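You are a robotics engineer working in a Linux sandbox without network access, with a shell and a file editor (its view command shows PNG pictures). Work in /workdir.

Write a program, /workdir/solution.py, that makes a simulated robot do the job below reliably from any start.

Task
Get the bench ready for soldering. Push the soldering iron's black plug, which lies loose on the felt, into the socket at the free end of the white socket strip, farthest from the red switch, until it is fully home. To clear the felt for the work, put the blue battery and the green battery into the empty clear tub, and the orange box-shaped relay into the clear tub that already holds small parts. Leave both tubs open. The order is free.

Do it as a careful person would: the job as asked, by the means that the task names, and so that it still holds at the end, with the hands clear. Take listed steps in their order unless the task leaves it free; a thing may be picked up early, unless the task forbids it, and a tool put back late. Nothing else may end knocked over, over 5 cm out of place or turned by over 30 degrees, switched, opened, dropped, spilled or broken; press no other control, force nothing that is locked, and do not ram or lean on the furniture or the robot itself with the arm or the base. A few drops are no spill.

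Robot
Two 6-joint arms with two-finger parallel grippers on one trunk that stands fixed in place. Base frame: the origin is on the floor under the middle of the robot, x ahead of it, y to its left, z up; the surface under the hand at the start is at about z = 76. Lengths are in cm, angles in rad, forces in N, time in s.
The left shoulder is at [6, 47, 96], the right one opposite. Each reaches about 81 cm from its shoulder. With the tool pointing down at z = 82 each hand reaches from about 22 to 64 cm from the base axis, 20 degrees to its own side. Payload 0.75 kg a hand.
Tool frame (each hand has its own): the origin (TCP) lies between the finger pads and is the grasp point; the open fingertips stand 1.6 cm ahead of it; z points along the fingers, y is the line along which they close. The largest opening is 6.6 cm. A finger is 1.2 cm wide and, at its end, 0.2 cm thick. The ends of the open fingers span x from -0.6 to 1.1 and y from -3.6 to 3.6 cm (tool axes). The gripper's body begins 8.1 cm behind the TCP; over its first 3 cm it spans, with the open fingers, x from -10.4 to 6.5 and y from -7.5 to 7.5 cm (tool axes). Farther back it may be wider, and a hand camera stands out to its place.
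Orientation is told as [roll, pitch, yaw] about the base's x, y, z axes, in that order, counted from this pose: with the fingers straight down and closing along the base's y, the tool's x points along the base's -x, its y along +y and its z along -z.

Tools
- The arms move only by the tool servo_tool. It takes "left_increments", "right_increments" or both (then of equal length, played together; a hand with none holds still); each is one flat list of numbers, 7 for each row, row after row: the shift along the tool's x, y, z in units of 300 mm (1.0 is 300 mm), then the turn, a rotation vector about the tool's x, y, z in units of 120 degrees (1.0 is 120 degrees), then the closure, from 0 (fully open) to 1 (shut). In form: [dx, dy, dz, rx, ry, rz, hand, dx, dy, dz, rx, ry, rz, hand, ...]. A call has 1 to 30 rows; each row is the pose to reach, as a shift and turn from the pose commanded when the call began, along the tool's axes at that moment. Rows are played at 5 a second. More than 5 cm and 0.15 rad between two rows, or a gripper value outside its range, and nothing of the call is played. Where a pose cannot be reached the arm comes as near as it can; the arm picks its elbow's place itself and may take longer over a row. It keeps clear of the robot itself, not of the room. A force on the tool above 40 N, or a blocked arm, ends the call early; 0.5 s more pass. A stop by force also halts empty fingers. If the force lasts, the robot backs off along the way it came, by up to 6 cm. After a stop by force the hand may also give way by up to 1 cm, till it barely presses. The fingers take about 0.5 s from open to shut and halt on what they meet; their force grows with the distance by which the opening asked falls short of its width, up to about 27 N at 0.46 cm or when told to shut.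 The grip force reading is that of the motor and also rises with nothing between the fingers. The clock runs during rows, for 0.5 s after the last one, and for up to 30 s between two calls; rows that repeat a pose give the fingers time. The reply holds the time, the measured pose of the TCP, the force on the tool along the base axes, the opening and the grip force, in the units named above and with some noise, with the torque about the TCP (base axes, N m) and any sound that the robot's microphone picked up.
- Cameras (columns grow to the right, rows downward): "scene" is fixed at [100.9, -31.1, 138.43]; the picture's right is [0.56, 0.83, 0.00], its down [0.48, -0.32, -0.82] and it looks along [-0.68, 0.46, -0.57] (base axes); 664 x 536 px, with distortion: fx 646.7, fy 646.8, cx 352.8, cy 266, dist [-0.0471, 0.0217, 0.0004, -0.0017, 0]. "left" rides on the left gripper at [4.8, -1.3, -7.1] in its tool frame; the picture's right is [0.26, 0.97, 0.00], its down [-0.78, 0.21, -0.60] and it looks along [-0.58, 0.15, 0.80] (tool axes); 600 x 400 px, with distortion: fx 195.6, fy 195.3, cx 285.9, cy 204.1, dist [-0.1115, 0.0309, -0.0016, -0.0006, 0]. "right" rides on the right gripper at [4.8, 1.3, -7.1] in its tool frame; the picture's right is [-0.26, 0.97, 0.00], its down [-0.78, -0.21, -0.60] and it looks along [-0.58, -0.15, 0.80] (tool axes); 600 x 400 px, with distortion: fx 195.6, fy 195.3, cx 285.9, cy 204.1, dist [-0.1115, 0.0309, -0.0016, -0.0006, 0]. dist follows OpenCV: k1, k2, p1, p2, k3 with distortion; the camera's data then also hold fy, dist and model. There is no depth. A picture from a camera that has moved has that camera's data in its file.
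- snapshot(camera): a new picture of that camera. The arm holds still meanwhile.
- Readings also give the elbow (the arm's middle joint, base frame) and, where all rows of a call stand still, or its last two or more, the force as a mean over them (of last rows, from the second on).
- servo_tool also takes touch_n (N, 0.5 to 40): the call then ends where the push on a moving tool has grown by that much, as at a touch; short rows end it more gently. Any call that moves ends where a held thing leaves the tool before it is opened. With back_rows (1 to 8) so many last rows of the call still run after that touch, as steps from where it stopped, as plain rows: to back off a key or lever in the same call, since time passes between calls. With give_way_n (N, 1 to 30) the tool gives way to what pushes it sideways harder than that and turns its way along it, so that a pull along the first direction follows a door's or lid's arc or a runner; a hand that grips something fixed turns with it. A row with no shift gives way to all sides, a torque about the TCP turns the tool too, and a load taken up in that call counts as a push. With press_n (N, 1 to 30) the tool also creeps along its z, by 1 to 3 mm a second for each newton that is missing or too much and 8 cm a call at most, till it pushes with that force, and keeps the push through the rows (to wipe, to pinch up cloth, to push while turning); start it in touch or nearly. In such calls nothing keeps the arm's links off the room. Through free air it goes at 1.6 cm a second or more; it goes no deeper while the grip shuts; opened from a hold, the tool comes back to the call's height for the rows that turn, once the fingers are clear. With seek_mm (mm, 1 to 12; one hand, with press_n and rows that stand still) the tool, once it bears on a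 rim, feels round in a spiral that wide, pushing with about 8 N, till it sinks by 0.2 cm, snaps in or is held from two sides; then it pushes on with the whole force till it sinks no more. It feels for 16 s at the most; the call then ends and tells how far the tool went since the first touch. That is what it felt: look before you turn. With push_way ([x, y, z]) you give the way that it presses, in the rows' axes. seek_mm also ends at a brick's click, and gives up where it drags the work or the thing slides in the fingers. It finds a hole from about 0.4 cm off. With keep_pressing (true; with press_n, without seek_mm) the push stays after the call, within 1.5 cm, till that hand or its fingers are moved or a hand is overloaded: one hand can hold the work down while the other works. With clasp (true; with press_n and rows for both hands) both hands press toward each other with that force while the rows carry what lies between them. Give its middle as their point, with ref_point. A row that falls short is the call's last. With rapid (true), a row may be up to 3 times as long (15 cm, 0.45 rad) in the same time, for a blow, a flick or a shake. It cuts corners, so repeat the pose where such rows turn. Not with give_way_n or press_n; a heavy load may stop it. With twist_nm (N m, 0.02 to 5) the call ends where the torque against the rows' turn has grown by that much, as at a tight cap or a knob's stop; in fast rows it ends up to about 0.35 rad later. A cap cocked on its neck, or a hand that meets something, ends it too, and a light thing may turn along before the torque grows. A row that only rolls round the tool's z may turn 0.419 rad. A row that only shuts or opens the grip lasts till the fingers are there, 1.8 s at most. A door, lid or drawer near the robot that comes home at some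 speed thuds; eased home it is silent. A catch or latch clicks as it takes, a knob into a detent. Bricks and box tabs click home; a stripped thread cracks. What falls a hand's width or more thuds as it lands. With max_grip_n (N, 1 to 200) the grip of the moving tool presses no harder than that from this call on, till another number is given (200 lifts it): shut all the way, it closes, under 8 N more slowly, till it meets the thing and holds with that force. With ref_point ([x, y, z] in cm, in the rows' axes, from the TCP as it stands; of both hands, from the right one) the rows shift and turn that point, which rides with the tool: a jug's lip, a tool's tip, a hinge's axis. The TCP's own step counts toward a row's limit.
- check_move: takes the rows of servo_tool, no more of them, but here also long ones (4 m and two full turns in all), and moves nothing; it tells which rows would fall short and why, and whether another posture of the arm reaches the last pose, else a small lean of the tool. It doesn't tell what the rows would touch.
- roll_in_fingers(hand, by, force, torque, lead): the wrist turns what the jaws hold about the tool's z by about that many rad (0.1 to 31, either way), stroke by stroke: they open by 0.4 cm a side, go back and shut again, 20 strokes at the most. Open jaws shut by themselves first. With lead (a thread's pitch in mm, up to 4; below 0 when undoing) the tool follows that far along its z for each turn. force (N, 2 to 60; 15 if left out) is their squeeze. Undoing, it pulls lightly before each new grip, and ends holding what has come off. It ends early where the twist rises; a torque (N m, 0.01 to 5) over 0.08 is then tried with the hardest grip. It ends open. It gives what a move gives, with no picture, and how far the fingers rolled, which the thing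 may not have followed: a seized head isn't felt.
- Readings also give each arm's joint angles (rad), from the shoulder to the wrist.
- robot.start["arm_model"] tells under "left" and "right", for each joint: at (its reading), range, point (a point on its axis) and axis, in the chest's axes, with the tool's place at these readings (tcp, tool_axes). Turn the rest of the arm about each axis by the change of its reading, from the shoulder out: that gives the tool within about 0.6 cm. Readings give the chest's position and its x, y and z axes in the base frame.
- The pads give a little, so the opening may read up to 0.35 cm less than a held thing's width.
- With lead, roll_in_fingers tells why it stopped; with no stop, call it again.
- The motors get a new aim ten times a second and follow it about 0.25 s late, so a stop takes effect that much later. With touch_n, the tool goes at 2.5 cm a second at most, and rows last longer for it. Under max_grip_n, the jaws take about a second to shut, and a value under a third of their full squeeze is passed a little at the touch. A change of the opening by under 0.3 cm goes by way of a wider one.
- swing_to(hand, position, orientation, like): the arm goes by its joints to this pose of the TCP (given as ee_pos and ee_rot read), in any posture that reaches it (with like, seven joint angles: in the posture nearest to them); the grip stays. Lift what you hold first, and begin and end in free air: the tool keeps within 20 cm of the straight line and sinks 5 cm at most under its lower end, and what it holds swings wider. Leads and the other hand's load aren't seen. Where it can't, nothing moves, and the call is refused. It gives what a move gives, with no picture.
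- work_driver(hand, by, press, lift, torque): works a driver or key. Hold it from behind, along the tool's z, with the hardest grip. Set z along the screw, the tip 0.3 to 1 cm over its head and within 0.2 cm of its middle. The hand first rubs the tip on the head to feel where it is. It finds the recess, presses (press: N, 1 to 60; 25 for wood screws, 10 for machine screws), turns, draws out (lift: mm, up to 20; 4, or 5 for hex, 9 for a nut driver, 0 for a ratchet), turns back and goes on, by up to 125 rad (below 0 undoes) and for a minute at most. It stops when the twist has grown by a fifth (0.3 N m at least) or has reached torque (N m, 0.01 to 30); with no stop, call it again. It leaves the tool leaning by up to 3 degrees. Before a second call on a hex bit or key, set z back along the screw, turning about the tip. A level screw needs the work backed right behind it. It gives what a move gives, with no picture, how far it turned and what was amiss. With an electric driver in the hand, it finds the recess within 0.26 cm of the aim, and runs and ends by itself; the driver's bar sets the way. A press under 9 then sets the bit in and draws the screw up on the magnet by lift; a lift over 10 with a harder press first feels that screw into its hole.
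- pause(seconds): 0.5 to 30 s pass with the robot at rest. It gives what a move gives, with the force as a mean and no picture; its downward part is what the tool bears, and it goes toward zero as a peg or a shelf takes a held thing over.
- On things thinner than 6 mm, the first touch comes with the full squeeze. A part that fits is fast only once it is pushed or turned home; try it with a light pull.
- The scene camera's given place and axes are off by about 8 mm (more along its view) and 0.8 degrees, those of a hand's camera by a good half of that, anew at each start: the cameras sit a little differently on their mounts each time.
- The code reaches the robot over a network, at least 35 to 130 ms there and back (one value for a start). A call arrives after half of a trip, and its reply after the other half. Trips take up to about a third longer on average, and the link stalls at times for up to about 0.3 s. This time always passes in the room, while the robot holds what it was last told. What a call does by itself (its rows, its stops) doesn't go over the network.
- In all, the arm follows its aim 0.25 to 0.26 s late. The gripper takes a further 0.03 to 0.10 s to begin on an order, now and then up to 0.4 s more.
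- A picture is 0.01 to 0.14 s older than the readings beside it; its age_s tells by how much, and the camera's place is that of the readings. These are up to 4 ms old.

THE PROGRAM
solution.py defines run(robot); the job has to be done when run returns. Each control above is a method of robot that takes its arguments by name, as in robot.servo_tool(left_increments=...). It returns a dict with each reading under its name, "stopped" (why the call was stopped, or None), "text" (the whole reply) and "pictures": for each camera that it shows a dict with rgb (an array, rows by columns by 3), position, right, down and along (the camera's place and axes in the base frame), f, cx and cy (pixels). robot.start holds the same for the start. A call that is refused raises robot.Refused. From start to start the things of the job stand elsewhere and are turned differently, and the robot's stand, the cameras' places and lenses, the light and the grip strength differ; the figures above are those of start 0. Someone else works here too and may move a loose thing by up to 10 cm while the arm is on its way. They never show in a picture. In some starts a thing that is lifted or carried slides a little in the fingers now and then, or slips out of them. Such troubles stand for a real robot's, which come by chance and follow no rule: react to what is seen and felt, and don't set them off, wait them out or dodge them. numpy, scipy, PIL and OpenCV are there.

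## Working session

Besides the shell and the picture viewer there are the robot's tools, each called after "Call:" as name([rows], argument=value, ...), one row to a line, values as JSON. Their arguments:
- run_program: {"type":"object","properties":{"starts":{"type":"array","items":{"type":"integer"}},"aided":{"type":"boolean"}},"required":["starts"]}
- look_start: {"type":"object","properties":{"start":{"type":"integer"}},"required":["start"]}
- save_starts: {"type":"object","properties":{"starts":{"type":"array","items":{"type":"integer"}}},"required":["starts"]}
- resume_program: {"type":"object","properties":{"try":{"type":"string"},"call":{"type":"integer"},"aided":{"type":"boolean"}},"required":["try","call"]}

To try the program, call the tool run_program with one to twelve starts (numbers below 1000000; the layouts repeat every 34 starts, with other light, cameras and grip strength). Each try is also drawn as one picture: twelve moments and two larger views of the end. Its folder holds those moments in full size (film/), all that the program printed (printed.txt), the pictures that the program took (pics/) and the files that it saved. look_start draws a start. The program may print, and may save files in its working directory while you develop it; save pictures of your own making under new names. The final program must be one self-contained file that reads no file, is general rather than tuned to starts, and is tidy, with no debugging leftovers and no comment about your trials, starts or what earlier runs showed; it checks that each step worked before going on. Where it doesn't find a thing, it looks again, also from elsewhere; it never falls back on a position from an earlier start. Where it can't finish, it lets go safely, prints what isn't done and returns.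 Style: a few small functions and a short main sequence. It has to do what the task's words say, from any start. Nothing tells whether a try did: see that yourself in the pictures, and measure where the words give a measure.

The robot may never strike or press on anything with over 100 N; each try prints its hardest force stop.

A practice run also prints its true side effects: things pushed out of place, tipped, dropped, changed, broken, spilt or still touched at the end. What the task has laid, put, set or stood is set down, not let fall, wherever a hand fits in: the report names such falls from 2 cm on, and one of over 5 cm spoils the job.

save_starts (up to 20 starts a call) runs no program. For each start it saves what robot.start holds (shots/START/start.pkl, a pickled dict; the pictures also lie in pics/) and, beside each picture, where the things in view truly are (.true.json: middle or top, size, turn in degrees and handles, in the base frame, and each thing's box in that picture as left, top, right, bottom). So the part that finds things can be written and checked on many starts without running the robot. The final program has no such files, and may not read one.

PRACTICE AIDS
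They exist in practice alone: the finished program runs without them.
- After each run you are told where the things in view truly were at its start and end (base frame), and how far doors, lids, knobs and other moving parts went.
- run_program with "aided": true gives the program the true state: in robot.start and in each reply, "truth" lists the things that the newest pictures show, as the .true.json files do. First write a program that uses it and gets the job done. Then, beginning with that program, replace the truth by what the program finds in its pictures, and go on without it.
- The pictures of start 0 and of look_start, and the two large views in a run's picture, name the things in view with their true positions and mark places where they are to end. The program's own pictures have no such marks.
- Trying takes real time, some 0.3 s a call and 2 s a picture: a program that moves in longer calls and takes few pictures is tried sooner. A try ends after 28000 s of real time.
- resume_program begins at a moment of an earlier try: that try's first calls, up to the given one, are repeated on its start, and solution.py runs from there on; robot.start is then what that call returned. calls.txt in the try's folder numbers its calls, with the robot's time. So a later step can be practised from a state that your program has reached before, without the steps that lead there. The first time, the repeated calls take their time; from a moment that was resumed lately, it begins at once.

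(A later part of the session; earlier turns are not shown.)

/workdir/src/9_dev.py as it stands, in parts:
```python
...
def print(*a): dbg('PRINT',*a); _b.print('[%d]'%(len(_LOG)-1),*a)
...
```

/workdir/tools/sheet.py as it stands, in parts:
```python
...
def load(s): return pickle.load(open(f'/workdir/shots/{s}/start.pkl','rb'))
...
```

Call:
run_program(starts=[1020,1021,1022,1023,1024,1025,1026,1027,1028,1029,1030,1031])

```text
start 1020: the program ran to its end; ended at 403 s after 286 calls; force stops 0; side effects: none; picture: runs/030_start1020/film.png
truly, at the start (base frame, cm): soldering iron plug middle [47.5, 0.8, 78.2], turned -87.0 degrees; socket middle [65.0, 19.0, 79.6], turned 90.0 degrees; penlight battery middle [53.5, 12.3, 76.7], turned 114.0 degrees; lidded spare tub middle [40.9, 11.3, 78.7], turned -43.0 degrees; penlight battery middle [57.8, 18.9, 76.7], turned -49.0 degrees; orange power relay middle [49.8, -21.1, 77.0], turned -20.0 degrees; clear parts tub middle [49.0, -11.0, 78.8], turned 90.0 degrees; small yellow transformer middle [46.4, -10.2, 77.0], turned 55.0 degrees; blue relay middle [49.1, -11.1, 78.3], turned -128.0 degrees; black capacitor middle [47.3, -13.3, 77.0], turned -145.0 degrees; dark green capacitor middle [47.1, -8.5, 77.0], turned 90.0 degrees; pale yellow disc capacitor middle [48.5, -8.9, 77.6], turned 109.0 degrees; dark purple capacitor middle [48.1, -10.8, 77.0], turned 140.0 degrees; black transistor middle [49.0, -13.8, 76.6], turned 140.0 degrees; long black capacitor middle [49.9, -11.5, 77.0], turned 142.0 degrees; grey box fuse middle [50.1, -14.0, 76.6], turned 70.0 degrees
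truly, at the end (base frame, cm): soldering iron plug middle [64.2, 19.0, 80.4], turned -90.0 degrees; socket middle [65.0, 19.0, 79.6], turned 90.0 degrees; penlight battery middle [41.2, 10.5, 77.1], turned 144.0 degrees; lidded spare tub middle [40.9, 11.3, 78.7], turned -43.0 degrees; penlight battery middle [41.9, 13.4, 77.1], turned -25.0 degrees; orange power relay middle [51.0, -9.2, 78.8], turned -38.0 degrees; clear parts tub middle [49.1, -11.0, 78.8], turned 90.0 degrees; cross screwdriver middle [35.0, -45.0, 77.5], turned 90.0 degrees; fume fan speed dial middle [44.0, 57.5, 80.7], turned to 0.0 degrees (shut 0.0, open 120.0); fume fan middle [44.0, 64.5, 95.9], turned 0.0 degrees; fume fan cord middle [52.9, 47.1, 77.0]; black capacitor middle [47.4, -13.3, 77.0], turned -145.0 degrees; black transistor middle [49.0, -13.8, 76.6], turned 140.0 degrees; steel tweezers middle [59.2, -35.5, 76.4], turned 90.0 degrees; blue relay middle [49.1, -11.2, 78.3], turned -126.0 degrees; grey box fuse middle [50.2, -14.0, 76.6], turned 70.0 degrees
truly, parts that move: fume fan vanes turns from 0 (shut) to 180 (open) degrees: -0 at the start, -0 to -0 on the way, -0 at the end; tweezers leg turns from 0 (shut) to 5 (open) degrees: -0 at the start, -0 to -0 on the way, -0 at the end; fume fan speed dial turns from 0 (shut) to 120 (open) degrees: 0 at the start, 0 to 0 on the way, 0 at the end; bench mains switch turns from -12 (shut) to 12 (open) degrees: -12 at the start, -12 to -12 on the way, -12 at the end; multimeter dial turns from 0 (shut) to 180 (open) degrees: 0 at the start, 0 to 0 on the way, 0 at the end; bottom right parts cabinet drawer slides from 0 (shut) to 125 (open) mm: 0 at the start, 0 to 0 on the way, 0 at the end
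The bench is ready.

start 1021: the program ran to its end; ended at 405 s after 286 calls; force stops 0; side effects: none; picture: runs/030_start1021/film.png
truly, at the start (base frame, cm): soldering iron plug middle [60.4, 9.8, 78.1], turned 125.0 degrees; socket middle [65.0, 19.0, 79.6], turned 90.0 degrees; penlight battery middle [35.0, -1.8, 76.7], turned -132.0 degrees; lidded spare tub middle [43.3, 24.2, 78.7], turned -150.0 degrees; penlight battery middle [54.9, 14.0, 76.7], turned -98.0 degrees; orange power relay middle [53.1, -24.5, 77.0], turned -100.0 degrees; clear parts tub middle [49.0, -11.0, 78.8], turned 90.0 degrees; small yellow transformer middle [46.4, -10.2, 77.0], turned 55.0 degrees; dark green capacitor middle [47.1, -8.5, 77.0], turned 90.0 degrees; blue relay middle [49.1, -11.1, 78.3], turned -128.0 degrees; pale yellow disc capacitor middle [48.5, -8.9, 77.6], turned 109.0 degrees; black capacitor middle [47.3, -13.3, 77.0], turned -145.0 degrees; dark purple capacitor middle [48.1, -10.8, 77.0], turned 140.0 degrees; long black capacitor middle [49.9, -11.5, 77.0], turned 142.0 degrees; red film capacitor middle [50.1, -8.1, 76.7], turned 160.0 degrees; small black capacitor middle [50.9, -11.8, 76.9], turned 86.0 degrees
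truly, at the end (base frame, cm): soldering iron plug middle [65.8, 19.0, 80.4], turned 90.0 degrees; socket middle [65.0, 19.0, 79.6], turned 90.0 degrees; penlight battery middle [43.5, 24.1, 77.1], turned -40.0 degrees; lidded spare tub middle [43.3, 24.2, 78.7], turned -150.0 degrees; penlight battery middle [43.5, 24.2, 78.4], turned 40.0 degrees; orange power relay middle [49.5, -10.5, 80.1], turned -51.0 degrees; clear parts tub middle [49.0, -10.9, 78.8], turned 90.0 degrees; fume fan vanes middle [44.0, 60.3, 102.5], turned to -0.0 degrees (shut 0.0, open 180.0); cross screwdriver middle [35.0, -45.0, 77.5], turned 90.0 degrees; fume fan speed dial middle [44.0, 57.5, 80.7], turned to 0.0 degrees (shut 0.0, open 120.0); fume fan middle [44.0, 64.5, 95.9], turned 0.0 degrees; third right parts cabinet drawer middle [11.5, 70.9, 102.2], slid to 0.0 (shut 0.0, open 12.5); fume fan cord middle [52.9, 47.1, 77.0]; second right parts cabinet drawer middle [11.5, 70.9, 109.5], slid to 0.0 (shut 0.0, open 12.5); bottom right parts cabinet drawer middle [11.5, 70.9, 94.9], slid to 0.0 (shut 0.0, open 12.5); black capacitor middle [47.4, -13.3, 77.0], turned -145.0 degrees
truly, parts that move: fume fan vanes turns from 0 (shut) to 180 (open) degrees: -0 at the start, -0 to -0 on the way, -0 at the end; fume fan speed dial turns from 0 (shut) to 120 (open) degrees: 0 at the start, 0 to 0 on the way, 0 at the end; tweezers leg turns from 0 (shut) to 5 (open) degrees: -0 at the start, -0 to -0 on the way, -0 at the end; third right parts cabinet drawer slides from 0 (shut) to 125 (open) mm: 0 at the start, 0 to 0 on the way, 0 at the end; second right parts cabinet drawer slides from 0 (shut) to 125 (open) mm: 0 at the start, 0 to 0 on the way, 0 at the end; bottom right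 parts cabinet drawer slides from 0 (shut) to 125 (open) mm: 0 at the start, 0 to 0 on the way, 0 at the end; bench mains switch turns from -12 (shut) to 12 (open) degrees: -12 at the start, -12 to -12 on the way, -12 at the end; multimeter dial turns from 0 (shut) to 180 (open) degrees: 0 at the start, 0 to 0 on the way, 0 at the end
The bench is ready.

start 1022: the program ran to its end; ended at 397 s after 286 calls; force stops 0; side effects: none; picture: runs/030_start1022/film.png
truly, at the start (base frame, cm): soldering iron plug middle [51.7, 0.7, 78.1], turned 35.0 degrees; socket middle [65.0, 14.0, 79.6], turned 90.0 degrees; penlight battery middle [34.2, 9.8, 76.7], turned 0.0 degrees; lidded spare tub middle [34.5, 21.2, 78.7], turned 117.0 degrees; penlight battery middle [56.2, 16.6, 76.7], turned -157.0 degrees; orange power relay middle [30.5, -31.3, 77.0], turned -86.0 degrees; clear parts tub middle [49.0, -16.0, 78.8], turned 90.0 degrees; small yellow transformer middle [46.4, -15.2, 77.0], turned 55.0 degrees; dark green capacitor middle [47.1, -13.5, 77.0], turned 90.0 degrees; pale yellow disc capacitor middle [48.5, -13.9, 77.6], turned 109.0 degrees; blue relay middle [49.1, -16.1, 78.3], turned -128.0 degrees; dark purple capacitor middle [48.1, -15.8, 77.0], turned 140.0 degrees; dark grey inductor middle [48.7, -13.8, 76.9], turned 90.0 degrees; black capacitor middle [47.3, -18.3, 77.0], turned -145.0 degrees; red film capacitor middle [50.1, -13.1, 76.7], turned 160.0 degrees; long black capacitor middle [49.9, -16.5, 77.0], turned 142.0 degrees
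truly, at the end (base frame, cm): soldering iron plug middle [65.8, 14.0, 80.4], turned 90.0 degrees; socket middle [65.0, 14.0, 79.6], turned 90.0 degrees; penlight battery middle [34.8, 21.0, 77.1], turned -41.0 degrees; lidded spare tub middle [34.6, 21.2, 78.7], turned 117.0 degrees; penlight battery middle [33.9, 20.0, 78.0], turned 69.0 degrees; orange power relay middle [49.3, -15.7, 80.1], turned -50.0 degrees; clear parts tub middle [49.0, -16.0, 78.8], turned 90.0 degrees; fume fan vanes middle [44.0, 55.3, 102.5], turned to -0.0 degrees (shut 0.0, open 180.0); cross screwdriver middle [35.0, -50.0, 77.5], turned 90.0 degrees; fume fan middle [44.0, 59.5, 95.9], turned 0.0 degrees; fume fan speed dial middle [44.0, 52.5, 80.7], turned to 0.0 degrees (shut 0.0, open 120.0); third right parts cabinet drawer middle [11.5, 65.9, 102.2], slid to 0.0 (shut 0.0, open 12.5); second right parts cabinet drawer middle [11.5, 65.9, 109.5], slid to 0.0 (shut 0.0, open 12.5); bottom right parts cabinet drawer middle [11.5, 65.9, 94.9], slid to 0.0 (shut 0.0, open 12.5); top right parts cabinet drawer middle [11.5, 65.9, 116.8], slid to 0.0 (shut 0.0, open 12.5); fume fan cord middle [52.9, 42.1, 77.0]
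truly, parts that move: fume fan vanes turns from 0 (shut) to 180 (open) degrees: -0 at the start, -0 to -0 on the way, -0 at the end; tweezers leg turns from 0 (shut) to 5 (open) degrees: -0 at the start, -0 to -0 on the way, -0 at the end; fume fan speed dial turns from 0 (shut) to 120 (open) degrees: 0 at the start, 0 to 0 on the way, 0 at the end; third right parts cabinet drawer slides from 0 (shut) to 125 (open) mm: 0 at the start, 0 to 0 on the way, 0 at the end; second right parts cabinet drawer slides from 0 (shut) to 125 (open) mm: 0 at the start, 0 to 0 on the way, 0 at the end; bottom right parts cabinet drawer slides from 0 (shut) to 125 (open) mm: 0 at the start, 0 to 0 on the way, 0 at the end; top right parts cabinet drawer slides from 0 (shut) to 125 (open) mm: 0 at the start, 0 to 0 on the way, 0 at the end; bench mains switch turns from -12 (shut) to 12 (open) degrees: -12 at the start, -12 to -12 on the way, -12 at the end
The bench is ready.

start 1023: the program ran to its end; ended at 401 s after 285 calls; force stops 0; side effects: none; picture: runs/030_start1023/film.png
truly, at the start (base frame, cm): soldering iron plug middle [45.9, -2.4, 78.1], turned 77.0 degrees; socket middle [65.0, 19.0, 79.6], turned 90.0 degrees; penlight battery middle [34.1, 1.0, 76.7], turned -17.0 degrees; lidded spare tub middle [33.8, 13.7, 78.7], turned -158.0 degrees; penlight battery middle [52.4, 22.8, 76.7], turned 142.0 degrees; orange power relay middle [41.2, -34.2, 77.0], turned 103.0 degrees; clear parts tub middle [49.0, -11.0, 78.8], turned 90.0 degrees; small yellow transformer middle [46.4, -10.1, 77.0], turned 55.0 degrees; blue relay middle [49.1, -11.1, 78.3], turned -128.0 degrees; black capacitor middle [47.3, -13.3, 77.0], turned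 -145.0 degrees; dark green capacitor middle [47.1, -8.5, 77.0], turned 90.0 degrees; pale yellow disc capacitor middle [48.5, -8.9, 77.6], turned 109.0 degrees; dark purple capacitor middle [48.1, -10.8, 77.0], turned 140.0 degrees; black transistor middle [49.0, -13.8, 76.6], turned 140.0 degrees; long black capacitor middle [49.9, -11.5, 77.0], turned 142.0 degrees; grey box fuse middle [50.2, -14.0, 76.6], turned 70.0 degrees
truly, at the end (base frame, cm): soldering iron plug middle [65.8, 19.0, 80.4], turned 90.0 degrees; socket middle [65.0, 19.0, 79.6], turned 90.0 degrees; penlight battery middle [33.7, 14.1, 77.1], turned -59.0 degrees; lidded spare tub middle [33.8, 13.6, 78.7], turned -158.0 degrees; penlight battery middle [32.3, 13.3, 77.9], turned -167.0 degrees; orange power relay middle [48.8, -10.8, 80.0], turned 130.0 degrees; clear parts tub middle [49.1, -11.0, 78.8], turned 90.0 degrees; cross screwdriver middle [35.0, -45.0, 77.5], turned 90.0 degrees; fume fan middle [44.0, 64.5, 95.9], turned 0.0 degrees; fume fan cord middle [52.8, 47.1, 77.0]; steel tweezers middle [59.2, -35.5, 76.4], turned 90.0 degrees; black transistor middle [49.0, -13.7, 76.6], turned 140.0 degrees; tweezers leg middle [59.8, -36.3, 76.4], turned to -0.0 degrees (shut 0.0, open 5.0); grey box fuse middle [50.2, -14.0, 76.6], turned 70.0 degrees; blue relay middle [49.1, -10.9, 78.3], turned -128.0 degrees; small yellow transformer middle [46.5, -10.1, 77.0], turned 55.0 degrees
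truly, parts that move: fume fan vanes turns from 0 (shut) to 180 (open) degrees: -0 at the start, -0 to -0 on the way, -0 at the end; tweezers leg turns from 0 (shut) to 5 (open) degrees: -0 at the start, -0 to -0 on the way, -0 at the end; fume fan speed dial turns from 0 (shut) to 120 (open) degrees: 0 at the start, 0 to 0 on the way, 0 at the end; bench mains switch turns from -12 (shut) to 12 (open) degrees: -12 at the start, -12 to -12 on the way, -12 at the end; multimeter dial turns from 0 (shut) to 180 (open) degrees: 0 at the start, 0 to 0 on the way, 0 at the end; bottom right parts cabinet drawer slides from 0 (shut) to 125 (open) mm: 0 at the start, 0 to 0 on the way, 0 at the end
The bench is ready.

start 1024: the program ran to its end; ended at 465 s after 319 calls; force stops 0; side effects: none; picture: runs/030_start1024/film.png
truly, at the start (base frame, cm): soldering iron plug middle [57.8, 10.9, 78.1], turned 18.0 degrees; socket middle [65.0, 19.0, 79.6], turned 90.0 degrees; penlight battery middle [32.7, -3.6, 76.7], turned -147.0 degrees; lidded spare tub middle [36.5, 15.6, 78.7], turned -97.0 degrees; penlight battery middle [52.9, 21.1, 76.7], turned -155.0 degrees; orange power relay middle [44.3, -27.9, 77.0], turned -4.0 degrees; clear parts tub middle [49.0, -11.0, 78.8], turned 90.0 degrees; small yellow transformer middle [46.4, -10.2, 77.0], turned 55.0 degrees; blue relay middle [49.1, -11.1, 78.3], turned -128.0 degrees; black capacitor middle [47.3, -13.3, 77.0], turned -145.0 degrees; dark green capacitor middle [47.1, -8.5, 77.0], turned 90.0 degrees; pale yellow disc capacitor middle [48.5, -8.9, 77.6], turned 109.0 degrees; dark purple capacitor middle [48.1, -10.8, 77.0], turned 140.0 degrees; black transistor middle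 [49.0, -13.8, 76.6], turned 140.0 degrees; long black capacitor middle [49.9, -11.5, 77.0], turned 142.0 degrees; small black capacitor middle [50.9, -11.8, 76.9], turned 86.0 degrees
truly, at the end (base frame, cm): soldering iron plug middle [65.8, 19.0, 80.4], turned 90.0 degrees; socket middle [65.0, 19.0, 79.6], turned 90.0 degrees; penlight battery middle [36.5, 15.5, 77.1], turned -39.0 degrees; lidded spare tub middle [36.6, 15.5, 78.7], turned -96.0 degrees; penlight battery middle [36.5, 15.8, 78.4], turned 60.0 degrees; orange power relay middle [49.3, -10.7, 80.1], turned -49.0 degrees; clear parts tub middle [49.0, -11.0, 78.8], turned 90.0 degrees; cross screwdriver middle [35.0, -45.0, 77.5], turned 90.0 degrees; fume fan cord middle [52.9, 47.1, 77.0]; black capacitor middle [47.4, -13.3, 77.0], turned -145.0 degrees; black transistor middle [49.0, -13.8, 76.6], turned 140.0 degrees; steel tweezers middle [59.2, -35.5, 76.4], turned 90.0 degrees; tweezers leg middle [59.8, -36.4, 76.4], turned to -0.0 degrees (shut 0.0, open 5.0); blue relay middle [49.0, -10.9, 78.3], turned -128.0 degrees; small yellow transformer middle [46.4, -10.1, 77.0], turned 55.0 degrees; black flux brush middle [56.9, -22.8, 76.4], turned 93.0 degrees
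truly, parts that move: fume fan vanes turns from 0 (shut) to 180 (open) degrees: -0 at the start, -0 to -0 on the way, -0 at the end; tweezers leg turns from 0 (shut) to 5 (open) degrees: -0 at the start, -0 to -0 on the way, -0 at the end; fume fan speed dial turns from 0 (shut) to 120 (open) degrees: 0 at the start, 0 to 0 on the way, 0 at the end; multimeter dial turns from 0 (shut) to 180 (open) degrees: 0 at the start, 0 to 0 on the way, 0 at the end; bench mains switch turns from -12 (shut) to 12 (open) degrees: -12 at the start, -12 to -12 on the way, -12 at the end; third right parts cabinet drawer slides from 0 (shut) to 125 (open) mm: 0 at the start, 0 to 0 on the way, 0 at the end; bottom right parts cabinet drawer slides from 0 (shut) to 125 (open) mm: 0 at the start, 0 to 0 on the way, 0 at the end
The bench is ready.

start 1025: the program ran to its end; ended at 419 s after 300 calls; force stops 0; side effects: none; picture: runs/030_start1025/film.png
truly, at the start (base frame, cm): soldering iron plug middle [57.8, 7.0, 78.1], turned 124.0 degrees; socket middle [65.0, 19.0, 79.6], turned 90.0 degrees; penlight battery middle [47.1, 2.6, 76.7], turned -167.0 degrees; lidded spare tub middle [38.9, 21.2, 78.7], turned -12.0 degrees; penlight battery middle [51.2, 14.1, 76.7], turned 83.0 degrees; orange power relay middle [33.6, -23.3, 77.0], turned 54.0 degrees; clear parts tub middle [49.0, -11.0, 78.8], turned 90.0 degrees; small yellow transformer middle [46.4, -10.2, 77.0], turned 55.0 degrees; blue relay middle [49.1, -11.1, 78.3], turned -128.0 degrees; dark green capacitor middle [47.1, -8.5, 77.0], turned 90.0 degrees; pale yellow disc capacitor middle [48.5, -8.9, 77.6], turned 109.0 degrees; black capacitor middle [47.3, -13.3, 77.0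], turned -145.0 degrees; dark purple capacitor middle [48.1, -10.8, 77.0], turned 140.0 degrees; dark grey inductor middle [48.7, -8.8, 76.9], turned 90.0 degrees; long black capacitor middle [49.9, -11.5, 77.0], turned 142.0 degrees; black transistor middle [49.0, -13.8, 76.6], turned 140.0 degrees
truly, at the end (base frame, cm): soldering iron plug middle [65.8, 19.0, 80.4], turned 90.0 degrees; socket middle [65.0, 19.0, 79.6], turned 90.0 degrees; penlight battery middle [39.6, 20.6, 77.1], turned 140.0 degrees; lidded spare tub middle [39.0, 21.1, 78.7], turned -12.0 degrees; penlight battery middle [39.2, 21.0, 78.4], turned 140.0 degrees; orange power relay middle [49.3, -10.7, 80.1], turned 130.0 degrees; clear parts tub middle [49.0, -11.0, 78.8], turned 90.0 degrees; fume fan vanes middle [44.0, 60.3, 102.5], turned to -0.0 degrees (shut 0.0, open 180.0); cross screwdriver middle [35.0, -45.0, 77.5], turned 90.0 degrees; fume fan speed dial middle [44.0, 57.5, 80.7], turned to 0.0 degrees (shut 0.0, open 120.0); fume fan middle [44.0, 64.5, 95.9], turned 0.0 degrees; third right parts cabinet drawer middle [11.5, 70.9, 102.2], slid to 0.0 (shut 0.0, open 12.5); second right parts cabinet drawer middle [11.5, 70.9, 109.5], slid to 0.0 (shut 0.0, open 12.5); fume fan cord middle [52.9, 47.1, 77.0]; bottom right parts cabinet drawer middle [11.5, 70.9, 94.9], slid to 0.0 (shut 0.0, open 12.5); top right parts cabinet drawer middle [11.5, 70.9, 116.8], slid to 0.0 (shut 0.0, open 12.5)
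truly, parts that move: fume fan vanes turns from 0 (shut) to 180 (open) degrees: -0 at the start, -0 to -0 on the way, -0 at the end; tweezers leg turns from 0 (shut) to 5 (open) degrees: -0 at the start, -0 to -0 on the way, -0 at the end; fume fan speed dial turns from 0 (shut) to 120 (open) degrees: 0 at the start, 0 to 0 on the way, 0 at the end; third right parts cabinet drawer slides from 0 (shut) to 125 (open) mm: 0 at the start, 0 to 0 on the way, 0 at the end; second right parts cabinet drawer slides from 0 (shut) to 125 (open) mm: 0 at the start, 0 to 0 on the way, 0 at the end; bottom right parts cabinet drawer slides from 0 (shut) to 125 (open) mm: 0 at the start, 0 to 0 on the way, 0 at the end; top right parts cabinet drawer slides from 0 (shut) to 125 (open) mm: 0 at the start, 0 to 0 on the way, 0 at the end; bench mains switch turns from -12 (shut) to 12 (open) degrees: -12 at the start, -12 to -12 on the way, -12 at the end
The bench is ready.

start 1026: the program ran to its end; ended at 412 s after 297 calls; force stops 0; side effects: none; picture: runs/030_start1026/film.png
truly, at the start (base frame, cm): soldering iron plug middle [47.4, 5.5, 78.1], turned -153.0 degrees; socket middle [65.0, 14.0, 79.6], turned 90.0 degrees; penlight battery middle [32.8, -7.6, 76.7], turned -168.0 degrees; lidded spare tub middle [34.3, 16.4, 78.7], turned -116.0 degrees; penlight battery middle [47.0, 20.2, 76.7], turned -162.0 degrees; orange power relay middle [48.7, -38.6, 77.0], turned 179.0 degrees; clear parts tub middle [49.0, -16.0, 78.8], turned 90.0 degrees; small yellow transformer middle [46.4, -15.2, 77.0], turned 55.0 degrees; blue relay middle [49.1, -16.1, 78.3], turned -128.0 degrees; pale yellow disc capacitor middle [48.5, -13.9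, 77.6], turned 109.0 degrees; black capacitor middle [47.3, -18.3, 77.0], turned -145.0 degrees; dark purple capacitor middle [48.1, -15.8, 77.0], turned 140.0 degrees; long black capacitor middle [49.9, -16.5, 77.0], turned 142.0 degrees; black transistor middle [49.0, -18.8, 76.6], turned 140.0 degrees; red film capacitor middle [50.1, -13.1, 76.7], turned 160.0 degrees; small yellow capacitor middle [51.1, -17.9, 76.6], turned 97.0 degrees
truly, at the end (base frame, cm): soldering iron plug middle [64.2, 14.0, 80.4], turned -90.0 degrees; socket middle [65.0, 14.0, 79.6], turned 90.0 degrees; penlight battery middle [34.8, 15.8, 77.1], turned 140.0 degrees; lidded spare tub middle [34.4, 16.3, 78.7], turned -116.0 degrees; penlight battery middle [34.3, 16.5, 78.4], turned 60.0 degrees; orange power relay middle [49.5, -15.6, 80.1], turned 110.0 degrees; clear parts tub middle [49.0, -16.0, 78.8], turned 90.0 degrees; fume fan vanes middle [44.0, 55.3, 102.5], turned to -0.0 degrees (shut 0.0, open 180.0); cross screwdriver middle [35.0, -50.0, 77.5], turned 90.0 degrees; fume fan speed dial middle [44.0, 52.5, 80.7], turned to 0.0 degrees (shut 0.0, open 120.0); fume fan middle [44.0, 59.5, 95.9], turned 0.0 degrees; third right parts cabinet drawer middle [11.5, 65.9, 102.2], slid to 0.0 (shut 0.0, open 12.5); second right parts cabinet drawer middle [11.5, 65.9, 109.5], slid to 0.0 (shut 0.0, open 12.5); bottom right parts cabinet drawer middle [11.5, 65.9, 94.9], slid to 0.0 (shut 0.0, open 12.5); fume fan cord middle [52.9, 42.1, 77.0]; black capacitor middle [47.4, -18.3, 77.0], turned -145.0 degrees
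truly, parts that move: fume fan vanes turns from 0 (shut) to 180 (open) degrees: -0 at the start, -0 to -0 on the way, -0 at the end; fume fan speed dial turns from 0 (shut) to 120 (open) degrees: 0 at the start, 0 to 0 on the way, 0 at the end; third right parts cabinet drawer slides from 0 (shut) to 125 (open) mm: 0 at the start, 0 to 0 on the way, 0 at the end; tweezers leg turns from 0 (shut) to 5 (open) degrees: -0 at the start, -0 to -0 on the way, -0 at the end; second right parts cabinet drawer slides from 0 (shut) to 125 (open) mm: 0 at the start, 0 to 0 on the way, 0 at the end; bottom right parts cabinet drawer slides from 0 (shut) to 125 (open) mm: 0 at the start, 0 to 0 on the way, 0 at the end; bench mains switch turns from -12 (shut) to 12 (open) degrees: -12 at the start, -12 to -12 on the way, -12 at the end; multimeter dial turns from 0 (shut) to 180 (open) degrees: 0 at the start, 0 to 0 on the way, 0 at the end
The bench is ready.

start 1027: the program ran to its end; ended at 484 s after 355 calls; force stops 0; side effects: none; picture: runs/030_start1027/film.png
truly, at the start (base frame, cm): soldering iron plug middle [44.9, -0.9, 78.1], turned -102.0 degrees; socket middle [65.0, 19.0, 79.6], turned 90.0 degrees; penlight battery middle [54.4, -2.1, 76.7], turned -60.0 degrees; lidded spare tub middle [35.0, 14.7, 78.7], turned 107.0 degrees; penlight battery middle [58.8, 13.9, 76.7], turned -74.0 degrees; orange power relay middle [36.7, -19.7, 77.0], turned 130.0 degrees; clear parts tub middle [49.0, -11.0, 78.8], turned 90.0 degrees; small yellow transformer middle [46.4, -10.2, 77.0], turned 55.0 degrees; blue relay middle [49.1, -11.1, 78.3], turned -128.0 degrees; black capacitor middle [47.3, -13.3, 77.0], turned -145.0 degrees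; dark green capacitor middle [47.1, -8.5, 77.0], turned 90.0 degrees; pale yellow disc capacitor middle [48.5, -8.9, 77.6], turned 109.0 degrees; dark purple capacitor middle [48.1, -10.8, 77.0], turned 140.0 degrees; black transistor middle [49.0, -13.8, 76.6], turned 140.0 degrees; long black capacitor middle [49.9, -11.5, 77.0], turned 142.0 degrees; grey box fuse middle [50.1, -14.0, 76.6], turned 70.0 degrees
truly, at the end (base frame, cm): soldering iron plug middle [64.2, 19.0, 80.4], turned -90.0 degrees; socket middle [65.0, 19.0, 79.6], turned 90.0 degrees; penlight battery middle [36.1, 13.6, 77.1], turned -41.0 degrees; lidded spare tub middle [35.1, 14.6, 78.7], turned 107.0 degrees; penlight battery middle [35.2, 14.4, 78.4], turned -40.0 degrees; orange power relay middle [49.4, -11.3, 80.1], turned 10.0 degrees; clear parts tub middle [49.1, -11.0, 78.8], turned 90.0 degrees; cross screwdriver middle [35.0, -45.0, 77.5], turned 90.0 degrees; fume fan speed dial middle [44.0, 57.5, 80.7], turned to 0.0 degrees (shut 0.0, open 120.0); fume fan middle [44.0, 64.5, 95.9], turned 0.0 degrees; fume fan cord middle [52.9, 47.1, 77.0]; steel tweezers middle [59.2, -35.5, 76.4], turned 90.0 degrees; tweezers leg middle [59.8, -36.4, 76.4], turned to -0.0 degrees (shut 0.0, open 5.0); grey box fuse middle [50.2, -14.0, 76.6], turned 70.0 degrees; small yellow transformer middle [46.5, -10.1, 77.0], turned 55.0 degrees; blue relay middle [49.3, -10.8, 78.3], turned -128.0 degrees
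truly, parts that move: fume fan vanes turns from 0 (shut) to 180 (open) degrees: -0 at the start, -0 to -0 on the way, -0 at the end; tweezers leg turns from 0 (shut) to 5 (open) degrees: -0 at the start, -0 to -0 on the way, -0 at the end; fume fan speed dial turns from 0 (shut) to 120 (open) degrees: 0 at the start, 0 to 0 on the way, 0 at the end; bench mains switch turns from -12 (shut) to 12 (open) degrees: -12 at the start, -12 to -12 on the way, -12 at the end; multimeter dial turns from 0 (shut) to 180 (open) degrees: 0 at the start, 0 to 0 on the way, 0 at the end
The bench is ready.

start 1028: the program ran to its end; ended at 472 s after 320 calls; force stops 1, the hardest at 40 N; side effects: none; picture: runs/030_start1028/film.png
truly, at the start (base frame, cm): soldering iron plug middle [54.2, -3.0, 78.1], turned 140.0 degrees; socket middle [65.0, 14.0, 79.6], turned 90.0 degrees; penlight battery middle [43.6, 2.3, 76.7], turned 26.0 degrees; lidded spare tub middle [52.1, 23.0, 78.7], turned 124.0 degrees; penlight battery middle [57.9, 10.0, 76.7], turned 60.0 degrees; orange power relay middle [40.8, -34.1, 77.0], turned 138.0 degrees; clear parts tub middle [49.0, -16.0, 78.8], turned 90.0 degrees; small yellow transformer middle [46.4, -15.2, 77.0], turned 55.0 degrees; dark green capacitor middle [47.1, -13.5, 77.0], turned 90.0 degrees; blue relay middle [49.1, -16.1, 78.3], turned -128.0 degrees; pale yellow disc capacitor middle [48.5, -13.9, 77.6], turned 109.0 degrees; black capacitor middle [47.3, -18.3, 77.0], turned -145.0 degrees; dark purple capacitor middle [48.1, -15.8, 77.0], turned 140.0 degrees; dark grey inductor middle [48.7, -13.8, 76.9], turned 90.0 degrees; long black capacitor middle [49.9, -16.5, 77.0], turned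 142.0 degrees; black transistor middle [49.0, -18.8, 76.6], turned 140.0 degrees
truly, at the end (base frame, cm): soldering iron plug middle [65.8, 14.0, 80.4], turned 90.0 degrees; socket middle [65.0, 14.0, 79.6], turned 90.0 degrees; penlight battery middle [52.5, 22.7, 77.1], turned -20.0 degrees; lidded spare tub middle [52.2, 22.9, 78.7], turned 124.0 degrees; penlight battery middle [52.4, 22.8, 78.4], turned -100.0 degrees; orange power relay middle [49.9, -15.2, 80.1], turned 130.0 degrees; clear parts tub middle [49.1, -15.9, 78.8], turned 90.0 degrees; cross screwdriver middle [35.0, -50.0, 77.5], turned 90.0 degrees; fume fan cord middle [52.9, 42.1, 77.0]; black capacitor middle [47.4, -18.3, 77.0], turned -145.0 degrees; black transistor middle [49.0, -18.7, 76.6], turned 140.0 degrees; small yellow transformer middle [46.5, -15.1, 77.0], turned 55.0 degrees; grey box fuse middle [50.2, -19.0, 76.6], turned 70.0 degrees; long black capacitor middle [50.0, -16.3, 77.0], turned 142.0 degrees; dark green capacitor middle [47.1, -13.5, 77.0], turned 90.0 degrees; small yellow capacitor middle [51.2, -17.8, 76.6], turned 97.0 degrees
truly, parts that move: fume fan vanes turns from 0 (shut) to 180 (open) degrees: -0 at the start, -0 to -0 on the way, -0 at the end; tweezers leg turns from 0 (shut) to 5 (open) degrees: -0 at the start, -0 to -0 on the way, -0 at the end; fume fan speed dial turns from 0 (shut) to 120 (open) degrees: 0 at the start, 0 to 0 on the way, 0 at the end; bottom right parts cabinet drawer slides from 0 (shut) to 125 (open) mm: 0 at the start, 0 to 0 on the way, 0 at the end; bench mains switch turns from -12 (shut) to 12 (open) degrees: -12 at the start, -12 to -12 on the way, -12 at the end; multimeter dial turns from 0 (shut) to 180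 (open) degrees: 0 at the start, 0 to 0 on the way, 0 at the end; third third parts cabinet drawer slides from 0 (shut) to 125 (open) mm: 0 at the start, 0 to 0 on the way, 0 at the end
plug: the left arm stopped short: stopped in row 8 (left hand): the force on the tool passed its limit at 40 N (the readings are from after the stop); the commanded pose is now the measured one
The bench is ready.

start 1029: the program ran to its end; ended at 382 s after 280 calls; force stops 0; side effects: none; picture: runs/030_start1029/film.png
truly, at the start (base frame, cm): soldering iron plug middle [58.3, 10.0, 78.1], turned 71.0 degrees; socket middle [65.0, 19.0, 79.6], turned 90.0 degrees; penlight battery middle [46.7, 2.2, 76.7], turned -94.0 degrees; lidded spare tub middle [51.1, 26.2, 78.7], turned 104.0 degrees; penlight battery middle [55.9, 16.4, 76.7], turned 85.0 degrees; orange power relay middle [44.4, -32.4, 77.0], turned -169.0 degrees; clear parts tub middle [49.0, -11.0, 78.8], turned 90.0 degrees; small yellow transformer middle [46.4, -10.2, 77.0], turned 55.0 degrees; blue relay middle [49.1, -11.1, 78.3], turned -128.0 degrees; black capacitor middle [47.3, -13.3, 77.0], turned -145.0 degrees; dark green capacitor middle [47.1, -8.5, 77.0], turned 90.0 degrees; pale yellow disc capacitor middle [48.5, -8.9, 77.6], turned 109.0 degrees; dark purple capacitor middle [48.1, -10.8, 77.0], turned 140.0 degrees; dark grey inductor middle [48.7, -8.8, 76.9], turned 90.0 degrees; black transistor middle [49.0, -13.8, 76.6], turned 140.0 degrees; long black capacitor middle [49.9, -11.5, 77.0], turned 142.0 degrees
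truly, at the end (base frame, cm): soldering iron plug middle [65.8, 19.0, 80.4], turned 90.0 degrees; socket middle [65.0, 19.0, 79.6], turned 90.0 degrees; penlight battery middle [52.0, 25.7, 77.1], turned -20.0 degrees; lidded spare tub middle [51.2, 26.2, 78.7], turned 104.0 degrees; penlight battery middle [51.3, 26.1, 78.4], turned 79.0 degrees; orange power relay middle [49.2, -10.6, 80.1], turned 132.0 degrees; clear parts tub middle [49.0, -11.0, 78.8], turned 90.0 degrees; fume fan vanes middle [44.0, 60.3, 102.5], turned to -0.0 degrees (shut 0.0, open 180.0); cross screwdriver middle [35.0, -45.0, 77.5], turned 90.0 degrees; fume fan speed dial middle [44.0, 57.5, 80.7], turned to 0.0 degrees (shut 0.0, open 120.0); fume fan middle [44.0, 64.5, 95.9], turned 0.0 degrees; third right parts cabinet drawer middle [11.5, 70.9, 102.2], slid to 0.0 (shut 0.0, open 12.5); fume fan cord middle [52.9, 47.1, 77.0]; bottom right parts cabinet drawer middle [11.5, 70.9, 94.9], slid to 0.0 (shut 0.0, open 12.5); black capacitor middle [47.4, -13.3, 77.0], turned -145.0 degrees; steel tweezers middle [59.2, -35.5, 76.4], turned 90.0 degrees
truly, parts that move: fume fan vanes turns from 0 (shut) to 180 (open) degrees: -0 at the start, -0 to -0 on the way, -0 at the end; tweezers leg turns from 0 (shut) to 5 (open) degrees: -0 at the start, -0 to -0 on the way, -0 at the end; fume fan speed dial turns from 0 (shut) to 120 (open) degrees: 0 at the start, 0 to 0 on the way, 0 at the end; third right parts cabinet drawer slides from 0 (shut) to 125 (open) mm: 0 at the start, 0 to 0 on the way, 0 at the end; bottom right parts cabinet drawer slides from 0 (shut) to 125 (open) mm: 0 at the start, 0 to 0 on the way, 0 at the end; bench mains switch turns from -12 (shut) to 12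 (open) degrees: -12 at the start, -12 to -12 on the way, -12 at the end; multimeter dial turns from 0 (shut) to 180 (open) degrees: 0 at the start, 0 to 0 on the way, 0 at the end
The bench is ready.

start 1030: the program ran to its end; ended at 455 s after 319 calls; force stops 0; side effects: none; picture: runs/030_start1030/film.png
truly, at the start (base frame, cm): soldering iron plug middle [47.6, -2.1, 78.1], turned -53.0 degrees; socket middle [65.0, 14.0, 79.6], turned 90.0 degrees; penlight battery middle [37.4, -9.7, 76.7], turned -76.0 degrees; lidded spare tub middle [34.0, 9.4, 78.7], turned -146.0 degrees; penlight battery middle [50.6, 21.2, 76.7], turned 169.0 degrees; orange power relay middle [32.5, -29.9, 77.0], turned 89.0 degrees; clear parts tub middle [49.0, -16.0, 78.8], turned 90.0 degrees; blue relay middle [49.1, -16.1, 78.3], turned -128.0 degrees; black capacitor middle [47.3, -18.3, 77.0], turned -145.0 degrees; small yellow transformer middle [46.4, -15.2, 77.0], turned 55.0 degrees; dark purple capacitor middle [48.1, -15.8, 77.0], turned 140.0 degrees; pale yellow disc capacitor middle [48.5, -13.9, 77.6], turned 109.0 degrees; black transistor middle [49.0, -18.8, 76.6], turned 140.0 degrees; dark green capacitor middle [47.1, -13.5, 77.0], turned 90.0 degrees; long black capacitor middle [49.9, -16.5, 77.0], turned 142.0 degrees; grey box fuse middle [50.1, -19.0, 76.6], turned 70.0 degrees
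truly, at the end (base frame, cm): soldering iron plug middle [64.2, 14.0, 80.4], turned -90.0 degrees; socket middle [65.0, 14.0, 79.6], turned 90.0 degrees; penlight battery middle [34.1, 9.2, 77.1], turned -121.0 degrees; lidded spare tub middle [33.9, 9.2, 78.7], turned -147.0 degrees; penlight battery middle [33.8, 9.0, 78.4], turned 140.0 degrees; orange power relay middle [49.3, -15.8, 80.1], turned 109.0 degrees; clear parts tub middle [49.0, -16.0, 78.8], turned 90.0 degrees; cross screwdriver middle [35.0, -50.0, 77.5], turned 90.0 degrees; fume fan speed dial middle [44.0, 52.5, 80.7], turned to 0.0 degrees (shut 0.0, open 120.0); fume fan middle [44.0, 59.5, 95.9], turned 0.0 degrees; fume fan cord middle [52.9, 42.1, 77.0]; small yellow transformer middle [46.4, -15.2, 77.0], turned 55.0 degrees; grey box fuse middle [50.2, -19.0, 76.6], turned 70.0 degrees; dark purple capacitor middle [48.2, -15.8, 77.0], turned 140.0 degrees; long black capacitor middle [49.9, -16.4, 77.0], turned 142.0 degrees; small yellow capacitor middle [51.1, -17.9, 76.6], turned 97.0 degrees
truly, parts that move: fume fan vanes turns from 0 (shut) to 180 (open) degrees: -0 at the start, -0 to -0 on the way, -0 at the end; tweezers leg turns from 0 (shut) to 5 (open) degrees: -0 at the start, -0 to -0 on the way, -0 at the end; fume fan speed dial turns from 0 (shut) to 120 (open) degrees: 0 at the start, 0 to 0 on the way, 0 at the end; bench mains switch turns from -12 (shut) to 12 (open) degrees: -12 at the start, -12 to -12 on the way, -12 at the end; multimeter dial turns from 0 (shut) to 180 (open) degrees: 0 at the start, 0 to 0 on the way, 0 at the end; third third parts cabinet drawer slides from 0 (shut) to 125 (open) mm: 0 at the start, 0 to 0 on the way, 0 at the end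; third right parts cabinet drawer slides from 0 (shut) to 125 (open) mm: 0 at the start, 0 to 0 on the way, 0 at the end; bottom right parts cabinet drawer slides from 0 (shut) to 125 (open) mm: 0 at the start, 0 to 0 on the way, 0 at the end
The bench is ready.

start 1031: the program ran to its end; ended at 496 s after 342 calls; force stops 0; side effects: none; picture: runs/030_start1031/film.png
truly, at the start (base frame, cm): soldering iron plug middle [51.7, -1.0, 78.1], turned 166.0 degrees; socket middle [65.0, 14.0, 79.6], turned 90.0 degrees; penlight battery middle [33.7, -8.2, 76.7], turned -66.0 degrees; lidded spare tub middle [44.0, 20.3, 78.7], turned 153.0 degrees; penlight battery middle [45.3, 7.4, 76.7], turned 91.0 degrees; orange power relay middle [41.7, -26.2, 77.0], turned 61.0 degrees; clear parts tub middle [49.0, -16.0, 78.8], turned 90.0 degrees; blue relay middle [49.1, -16.1, 78.3], turned -128.0 degrees; small yellow transformer middle [46.4, -15.2, 77.0], turned 55.0 degrees; black capacitor middle [47.3, -18.3, 77.0], turned -145.0 degrees; pale yellow disc capacitor middle [48.5, -13.9, 77.6], turned 109.0 degrees; dark purple capacitor middle [48.1, -15.8, 77.0], turned 140.0 degrees; black transistor middle [49.0, -18.8, 76.6], turned 140.0 degrees; dark grey inductor middle [48.7, -13.8, 76.9], turned 90.0 degrees; long black capacitor middle [49.9, -16.5, 77.0], turned 142.0 degrees; grey box fuse middle [50.1, -19.0, 76.6], turned 70.0 degrees
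truly, at the end (base frame, cm): soldering iron plug middle [64.2, 14.0, 80.4], turned -90.0 degrees; socket middle [65.0, 14.0, 79.6], turned 90.0 degrees; penlight battery middle [44.2, 18.7, 77.1], turned -31.0 degrees; lidded spare tub middle [44.0, 20.2, 78.7], turned 153.0 degrees; penlight battery middle [44.5, 21.5, 77.1], turned 160.0 degrees; orange power relay middle [49.8, -15.6, 80.1], turned 131.0 degrees; clear parts tub middle [49.0, -16.0, 78.8], turned 90.0 degrees; fume fan middle [44.0, 59.5, 95.9], turned 0.0 degrees; cross screwdriver middle [35.0, -50.0, 77.5], turned 90.0 degrees; fume fan cord middle [52.9, 42.1, 77.0]; small yellow transformer middle [46.4, -15.2, 77.0], turned 55.0 degrees; dark purple capacitor middle [48.2, -15.9, 77.0], turned 140.0 degrees; long black capacitor middle [50.0, -16.5, 77.0], turned 142.0 degrees; pale yellow disc capacitor middle [48.6, -13.9, 77.6], turned 109.0 degrees; dark grey inductor middle [48.7, -13.9, 76.9], turned 90.0 degrees; black flux brush middle [56.9, -27.8, 76.4], turned 93.0 degrees
truly, parts that move: fume fan vanes turns from 0 (shut) to 180 (open) degrees: -0 at the start, -0 to -0 on the way, -0 at the end; tweezers leg turns from 0 (shut) to 5 (open) degrees: -0 at the start, -0 to -0 on the way, -0 at the end; bottom right parts cabinet drawer slides from 0 (shut) to 125 (open) mm: 0 at the start, 0 to 0 on the way, 0 at the end; bench mains switch turns from -12 (shut) to 12 (open) degrees: -12 at the start, -12 to -12 on the way, -12 at the end; fume fan speed dial turns from 0 (shut) to 120 (open) degrees: 0 at the start, 0 to 0 on the way, 0 at the end; multimeter dial turns from 0 (shut) to 180 (open) degrees: 0 at the start, 0 to 0 on the way, 0 at the end; third right parts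 cabinet drawer slides from 0 (shut) to 125 (open) mm: 0 at the start, 0 to 0 on the way, 0 at the end
The bench is ready.
```

```bash
cd /workdir && cp solution.py bak/final_a.py; sed -n '285,305p' runs/030_start1028/calls.txt | cut -c1-170
```

```text
285 417.9 s servo_tool
286 418.9 s servo_tool
287 419.9 s servo_tool
288 420.9 s servo_tool
289 422.6 s servo_tool
290 424.2 s servo_tool
291 425.2 s servo_tool
292 427.1 s servo_tool
293 429.5 s servo_tool
294 431.3 s servo_tool
295 433.6 s servo_tool
296 433.7 s snapshot
297 435.8 s servo_tool
298 435.9 s snapshot
299 438.0 s servo_tool
300 438.1 s snapshot
301 440.6 s servo_tool
302 442.6 s servo_tool
303 443.6 s servo_tool
304 444.6 s servo_tool
305 445.7 s servo_tool
```

View /workdir/runs/030_start1028/film.png

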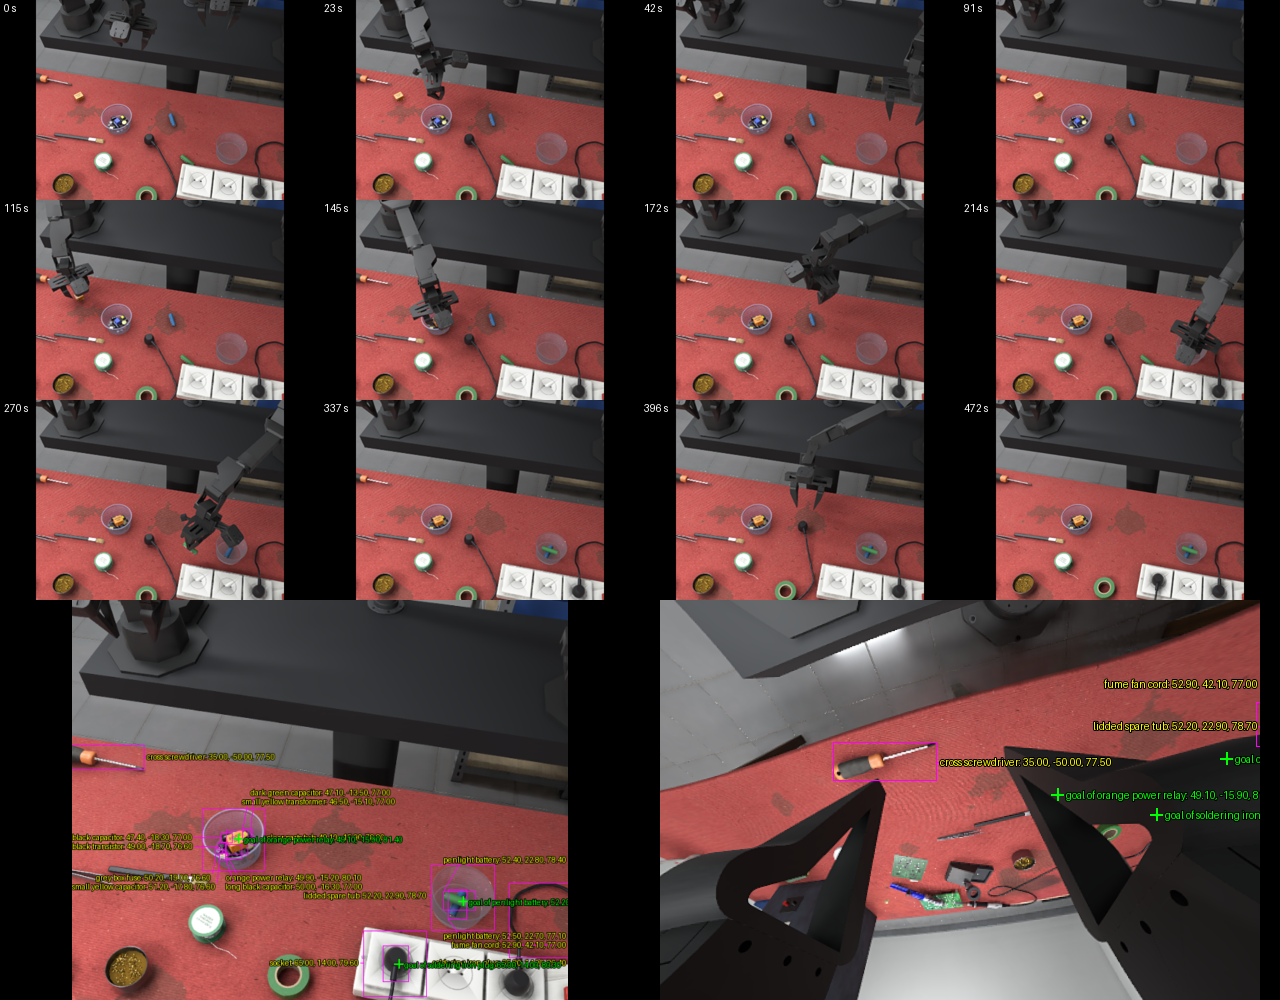

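```bash
cd /workdir && ls runs/030_start1028 runs/030_start1028/film; ls runs/030_start1028/pics | head -8; ls runs/030_start1028/pics | tail -4; ls runs/030_start1028/pics | wc -l
```

```text
runs/030_start1028:
calls.txt
film
film.png
pics
printed.txt
solution.py

runs/030_start1028/film:
00_0s.png
01_23s.png
02_42s.png
03_91s.png
04_115s.png
05_145s.png
06_172s.png
07_214s.png
08_270s.png
09_337s.png
10_396s.png
11_472s.png
000_left.json
000_left.png
000_right.json
000_right.png
000_scene.json
000_scene.png
006_right.json
006_right.png
355_left.json
355_left.png
358_left.json
358_left.png
170
```

```bash
cd /workdir && cat runs/030_start1028/pics/000_scene.json | head -c 600; python -c "
import cv2;print(cv2.imread('runs/030_start1028/film/00_0s.png').shape)"; cat > tools/ba_sheet.py <<'EOF'
"""before/after of unaided runs: top-down views from the first and last film frames; red channel = before, cyan = after"""
import sys,glob,json,cv2,numpy as np
ims=[]
for d in sorted(x for pre in sys.argv[1:] for x in glob.glob(f'/workdir/runs/{pre}*')):
    c=json.load(open(d+'/pics/000_scene.json')); F=sorted(glob.glob(d+'/film/*.png'))
    x,y=np.meshgrid(np.arange(84,28,-.25),np.arange(34,-48,-.25),indexing='ij'); P=np.stack([x,y,0*x+77],-1)-c['position']
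    q=P@np.array([c['right'],c['down'],c['along']]).T; u,v=q[...,0]/q[...,2],q[...,1]/q[...,2]; r=u*u+v*v; g=1+c['dist'][0]*r+c['dist'][1]*r*r
    a,b=(cv2.remap(cv2.imread(f),np.float32(u*g*c['f']+c['cx']),np.float32(v*g*c['fy']+c['cy']),cv2.INTER_LINEAR) for f in(F[0],F[-1]))
    im=np.uint8(.4*a+.6*b); cv2.putText(im,d.split('start')[-1],(4,14),0,.45,(0,255,255),1); cv2.line(im,(300,8),(320,8),(0,255,255),2); ims.append(im)
while len(ims)%4: ims.append(0*ims[0])
cv2.imwrite('/workdir/view/ba.png',np.vstack([np.hstack(ims[i:i+4]) for i in range(0,len(ims),4)]))
EOF
python tools/ba_sheet.py 030
```

```text
{"position": [95.03, 10.66, 158.02], "right": [-0.202, 0.9794, 0.0], "down": [0.7752, 0.1599, -0.6111], "along": [-0.5986, -0.1234, -0.7915], "f": 713.4, "cx": 352.8, "cy": 266.0, "fy": 713.4, "dist": [-0.0471, 0.0217, 0.0004, -0.0017, 0], "model": "radial", "age_s": 0.05}(400, 640, 3)
```

View /workdir/view/ba.png

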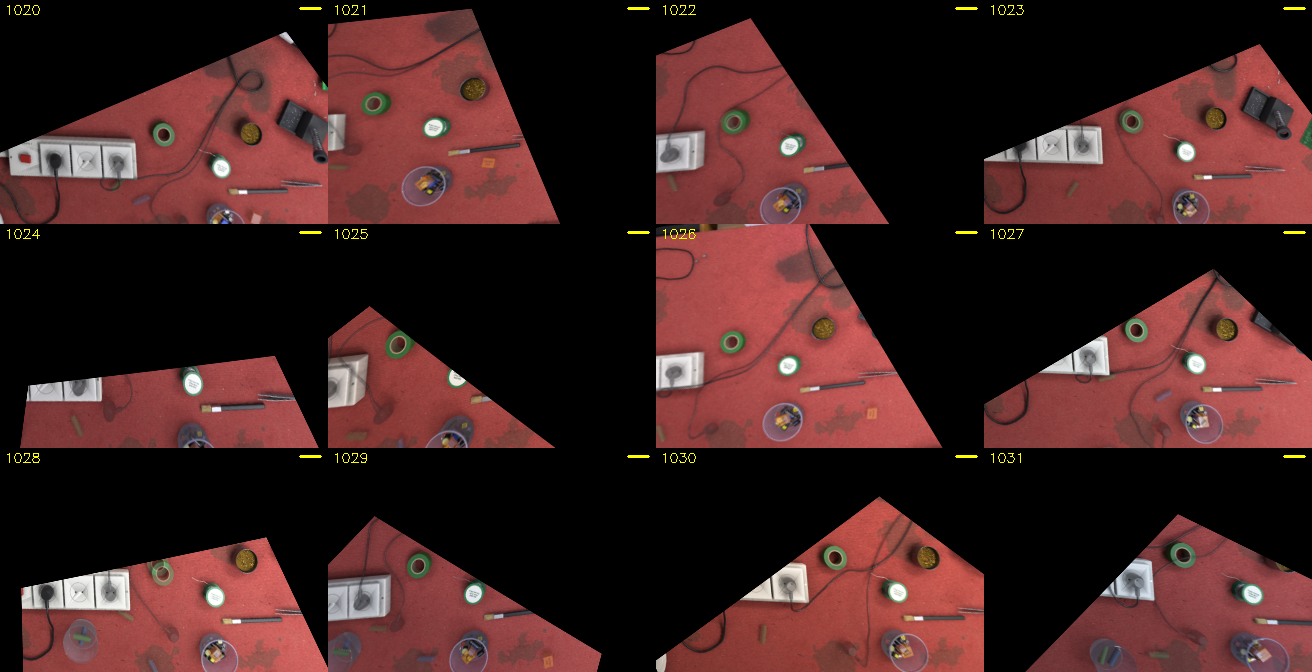

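```bash
cd /workdir && sed -i "s/np.float32(u\*g\*c\['f'\]+c\['cx'\]),np.float32(v\*g\*c\['fy'\]+c\['cy'\])/np.float32((u*g*c['f']+c['cx'])*400\/536+72),np.float32((v*g*c['fy']+c['cy'])*400\/536)/" tools/ba_sheet.py; cmp solution.py bak/final_a.py && echo same
```

```text
same
```

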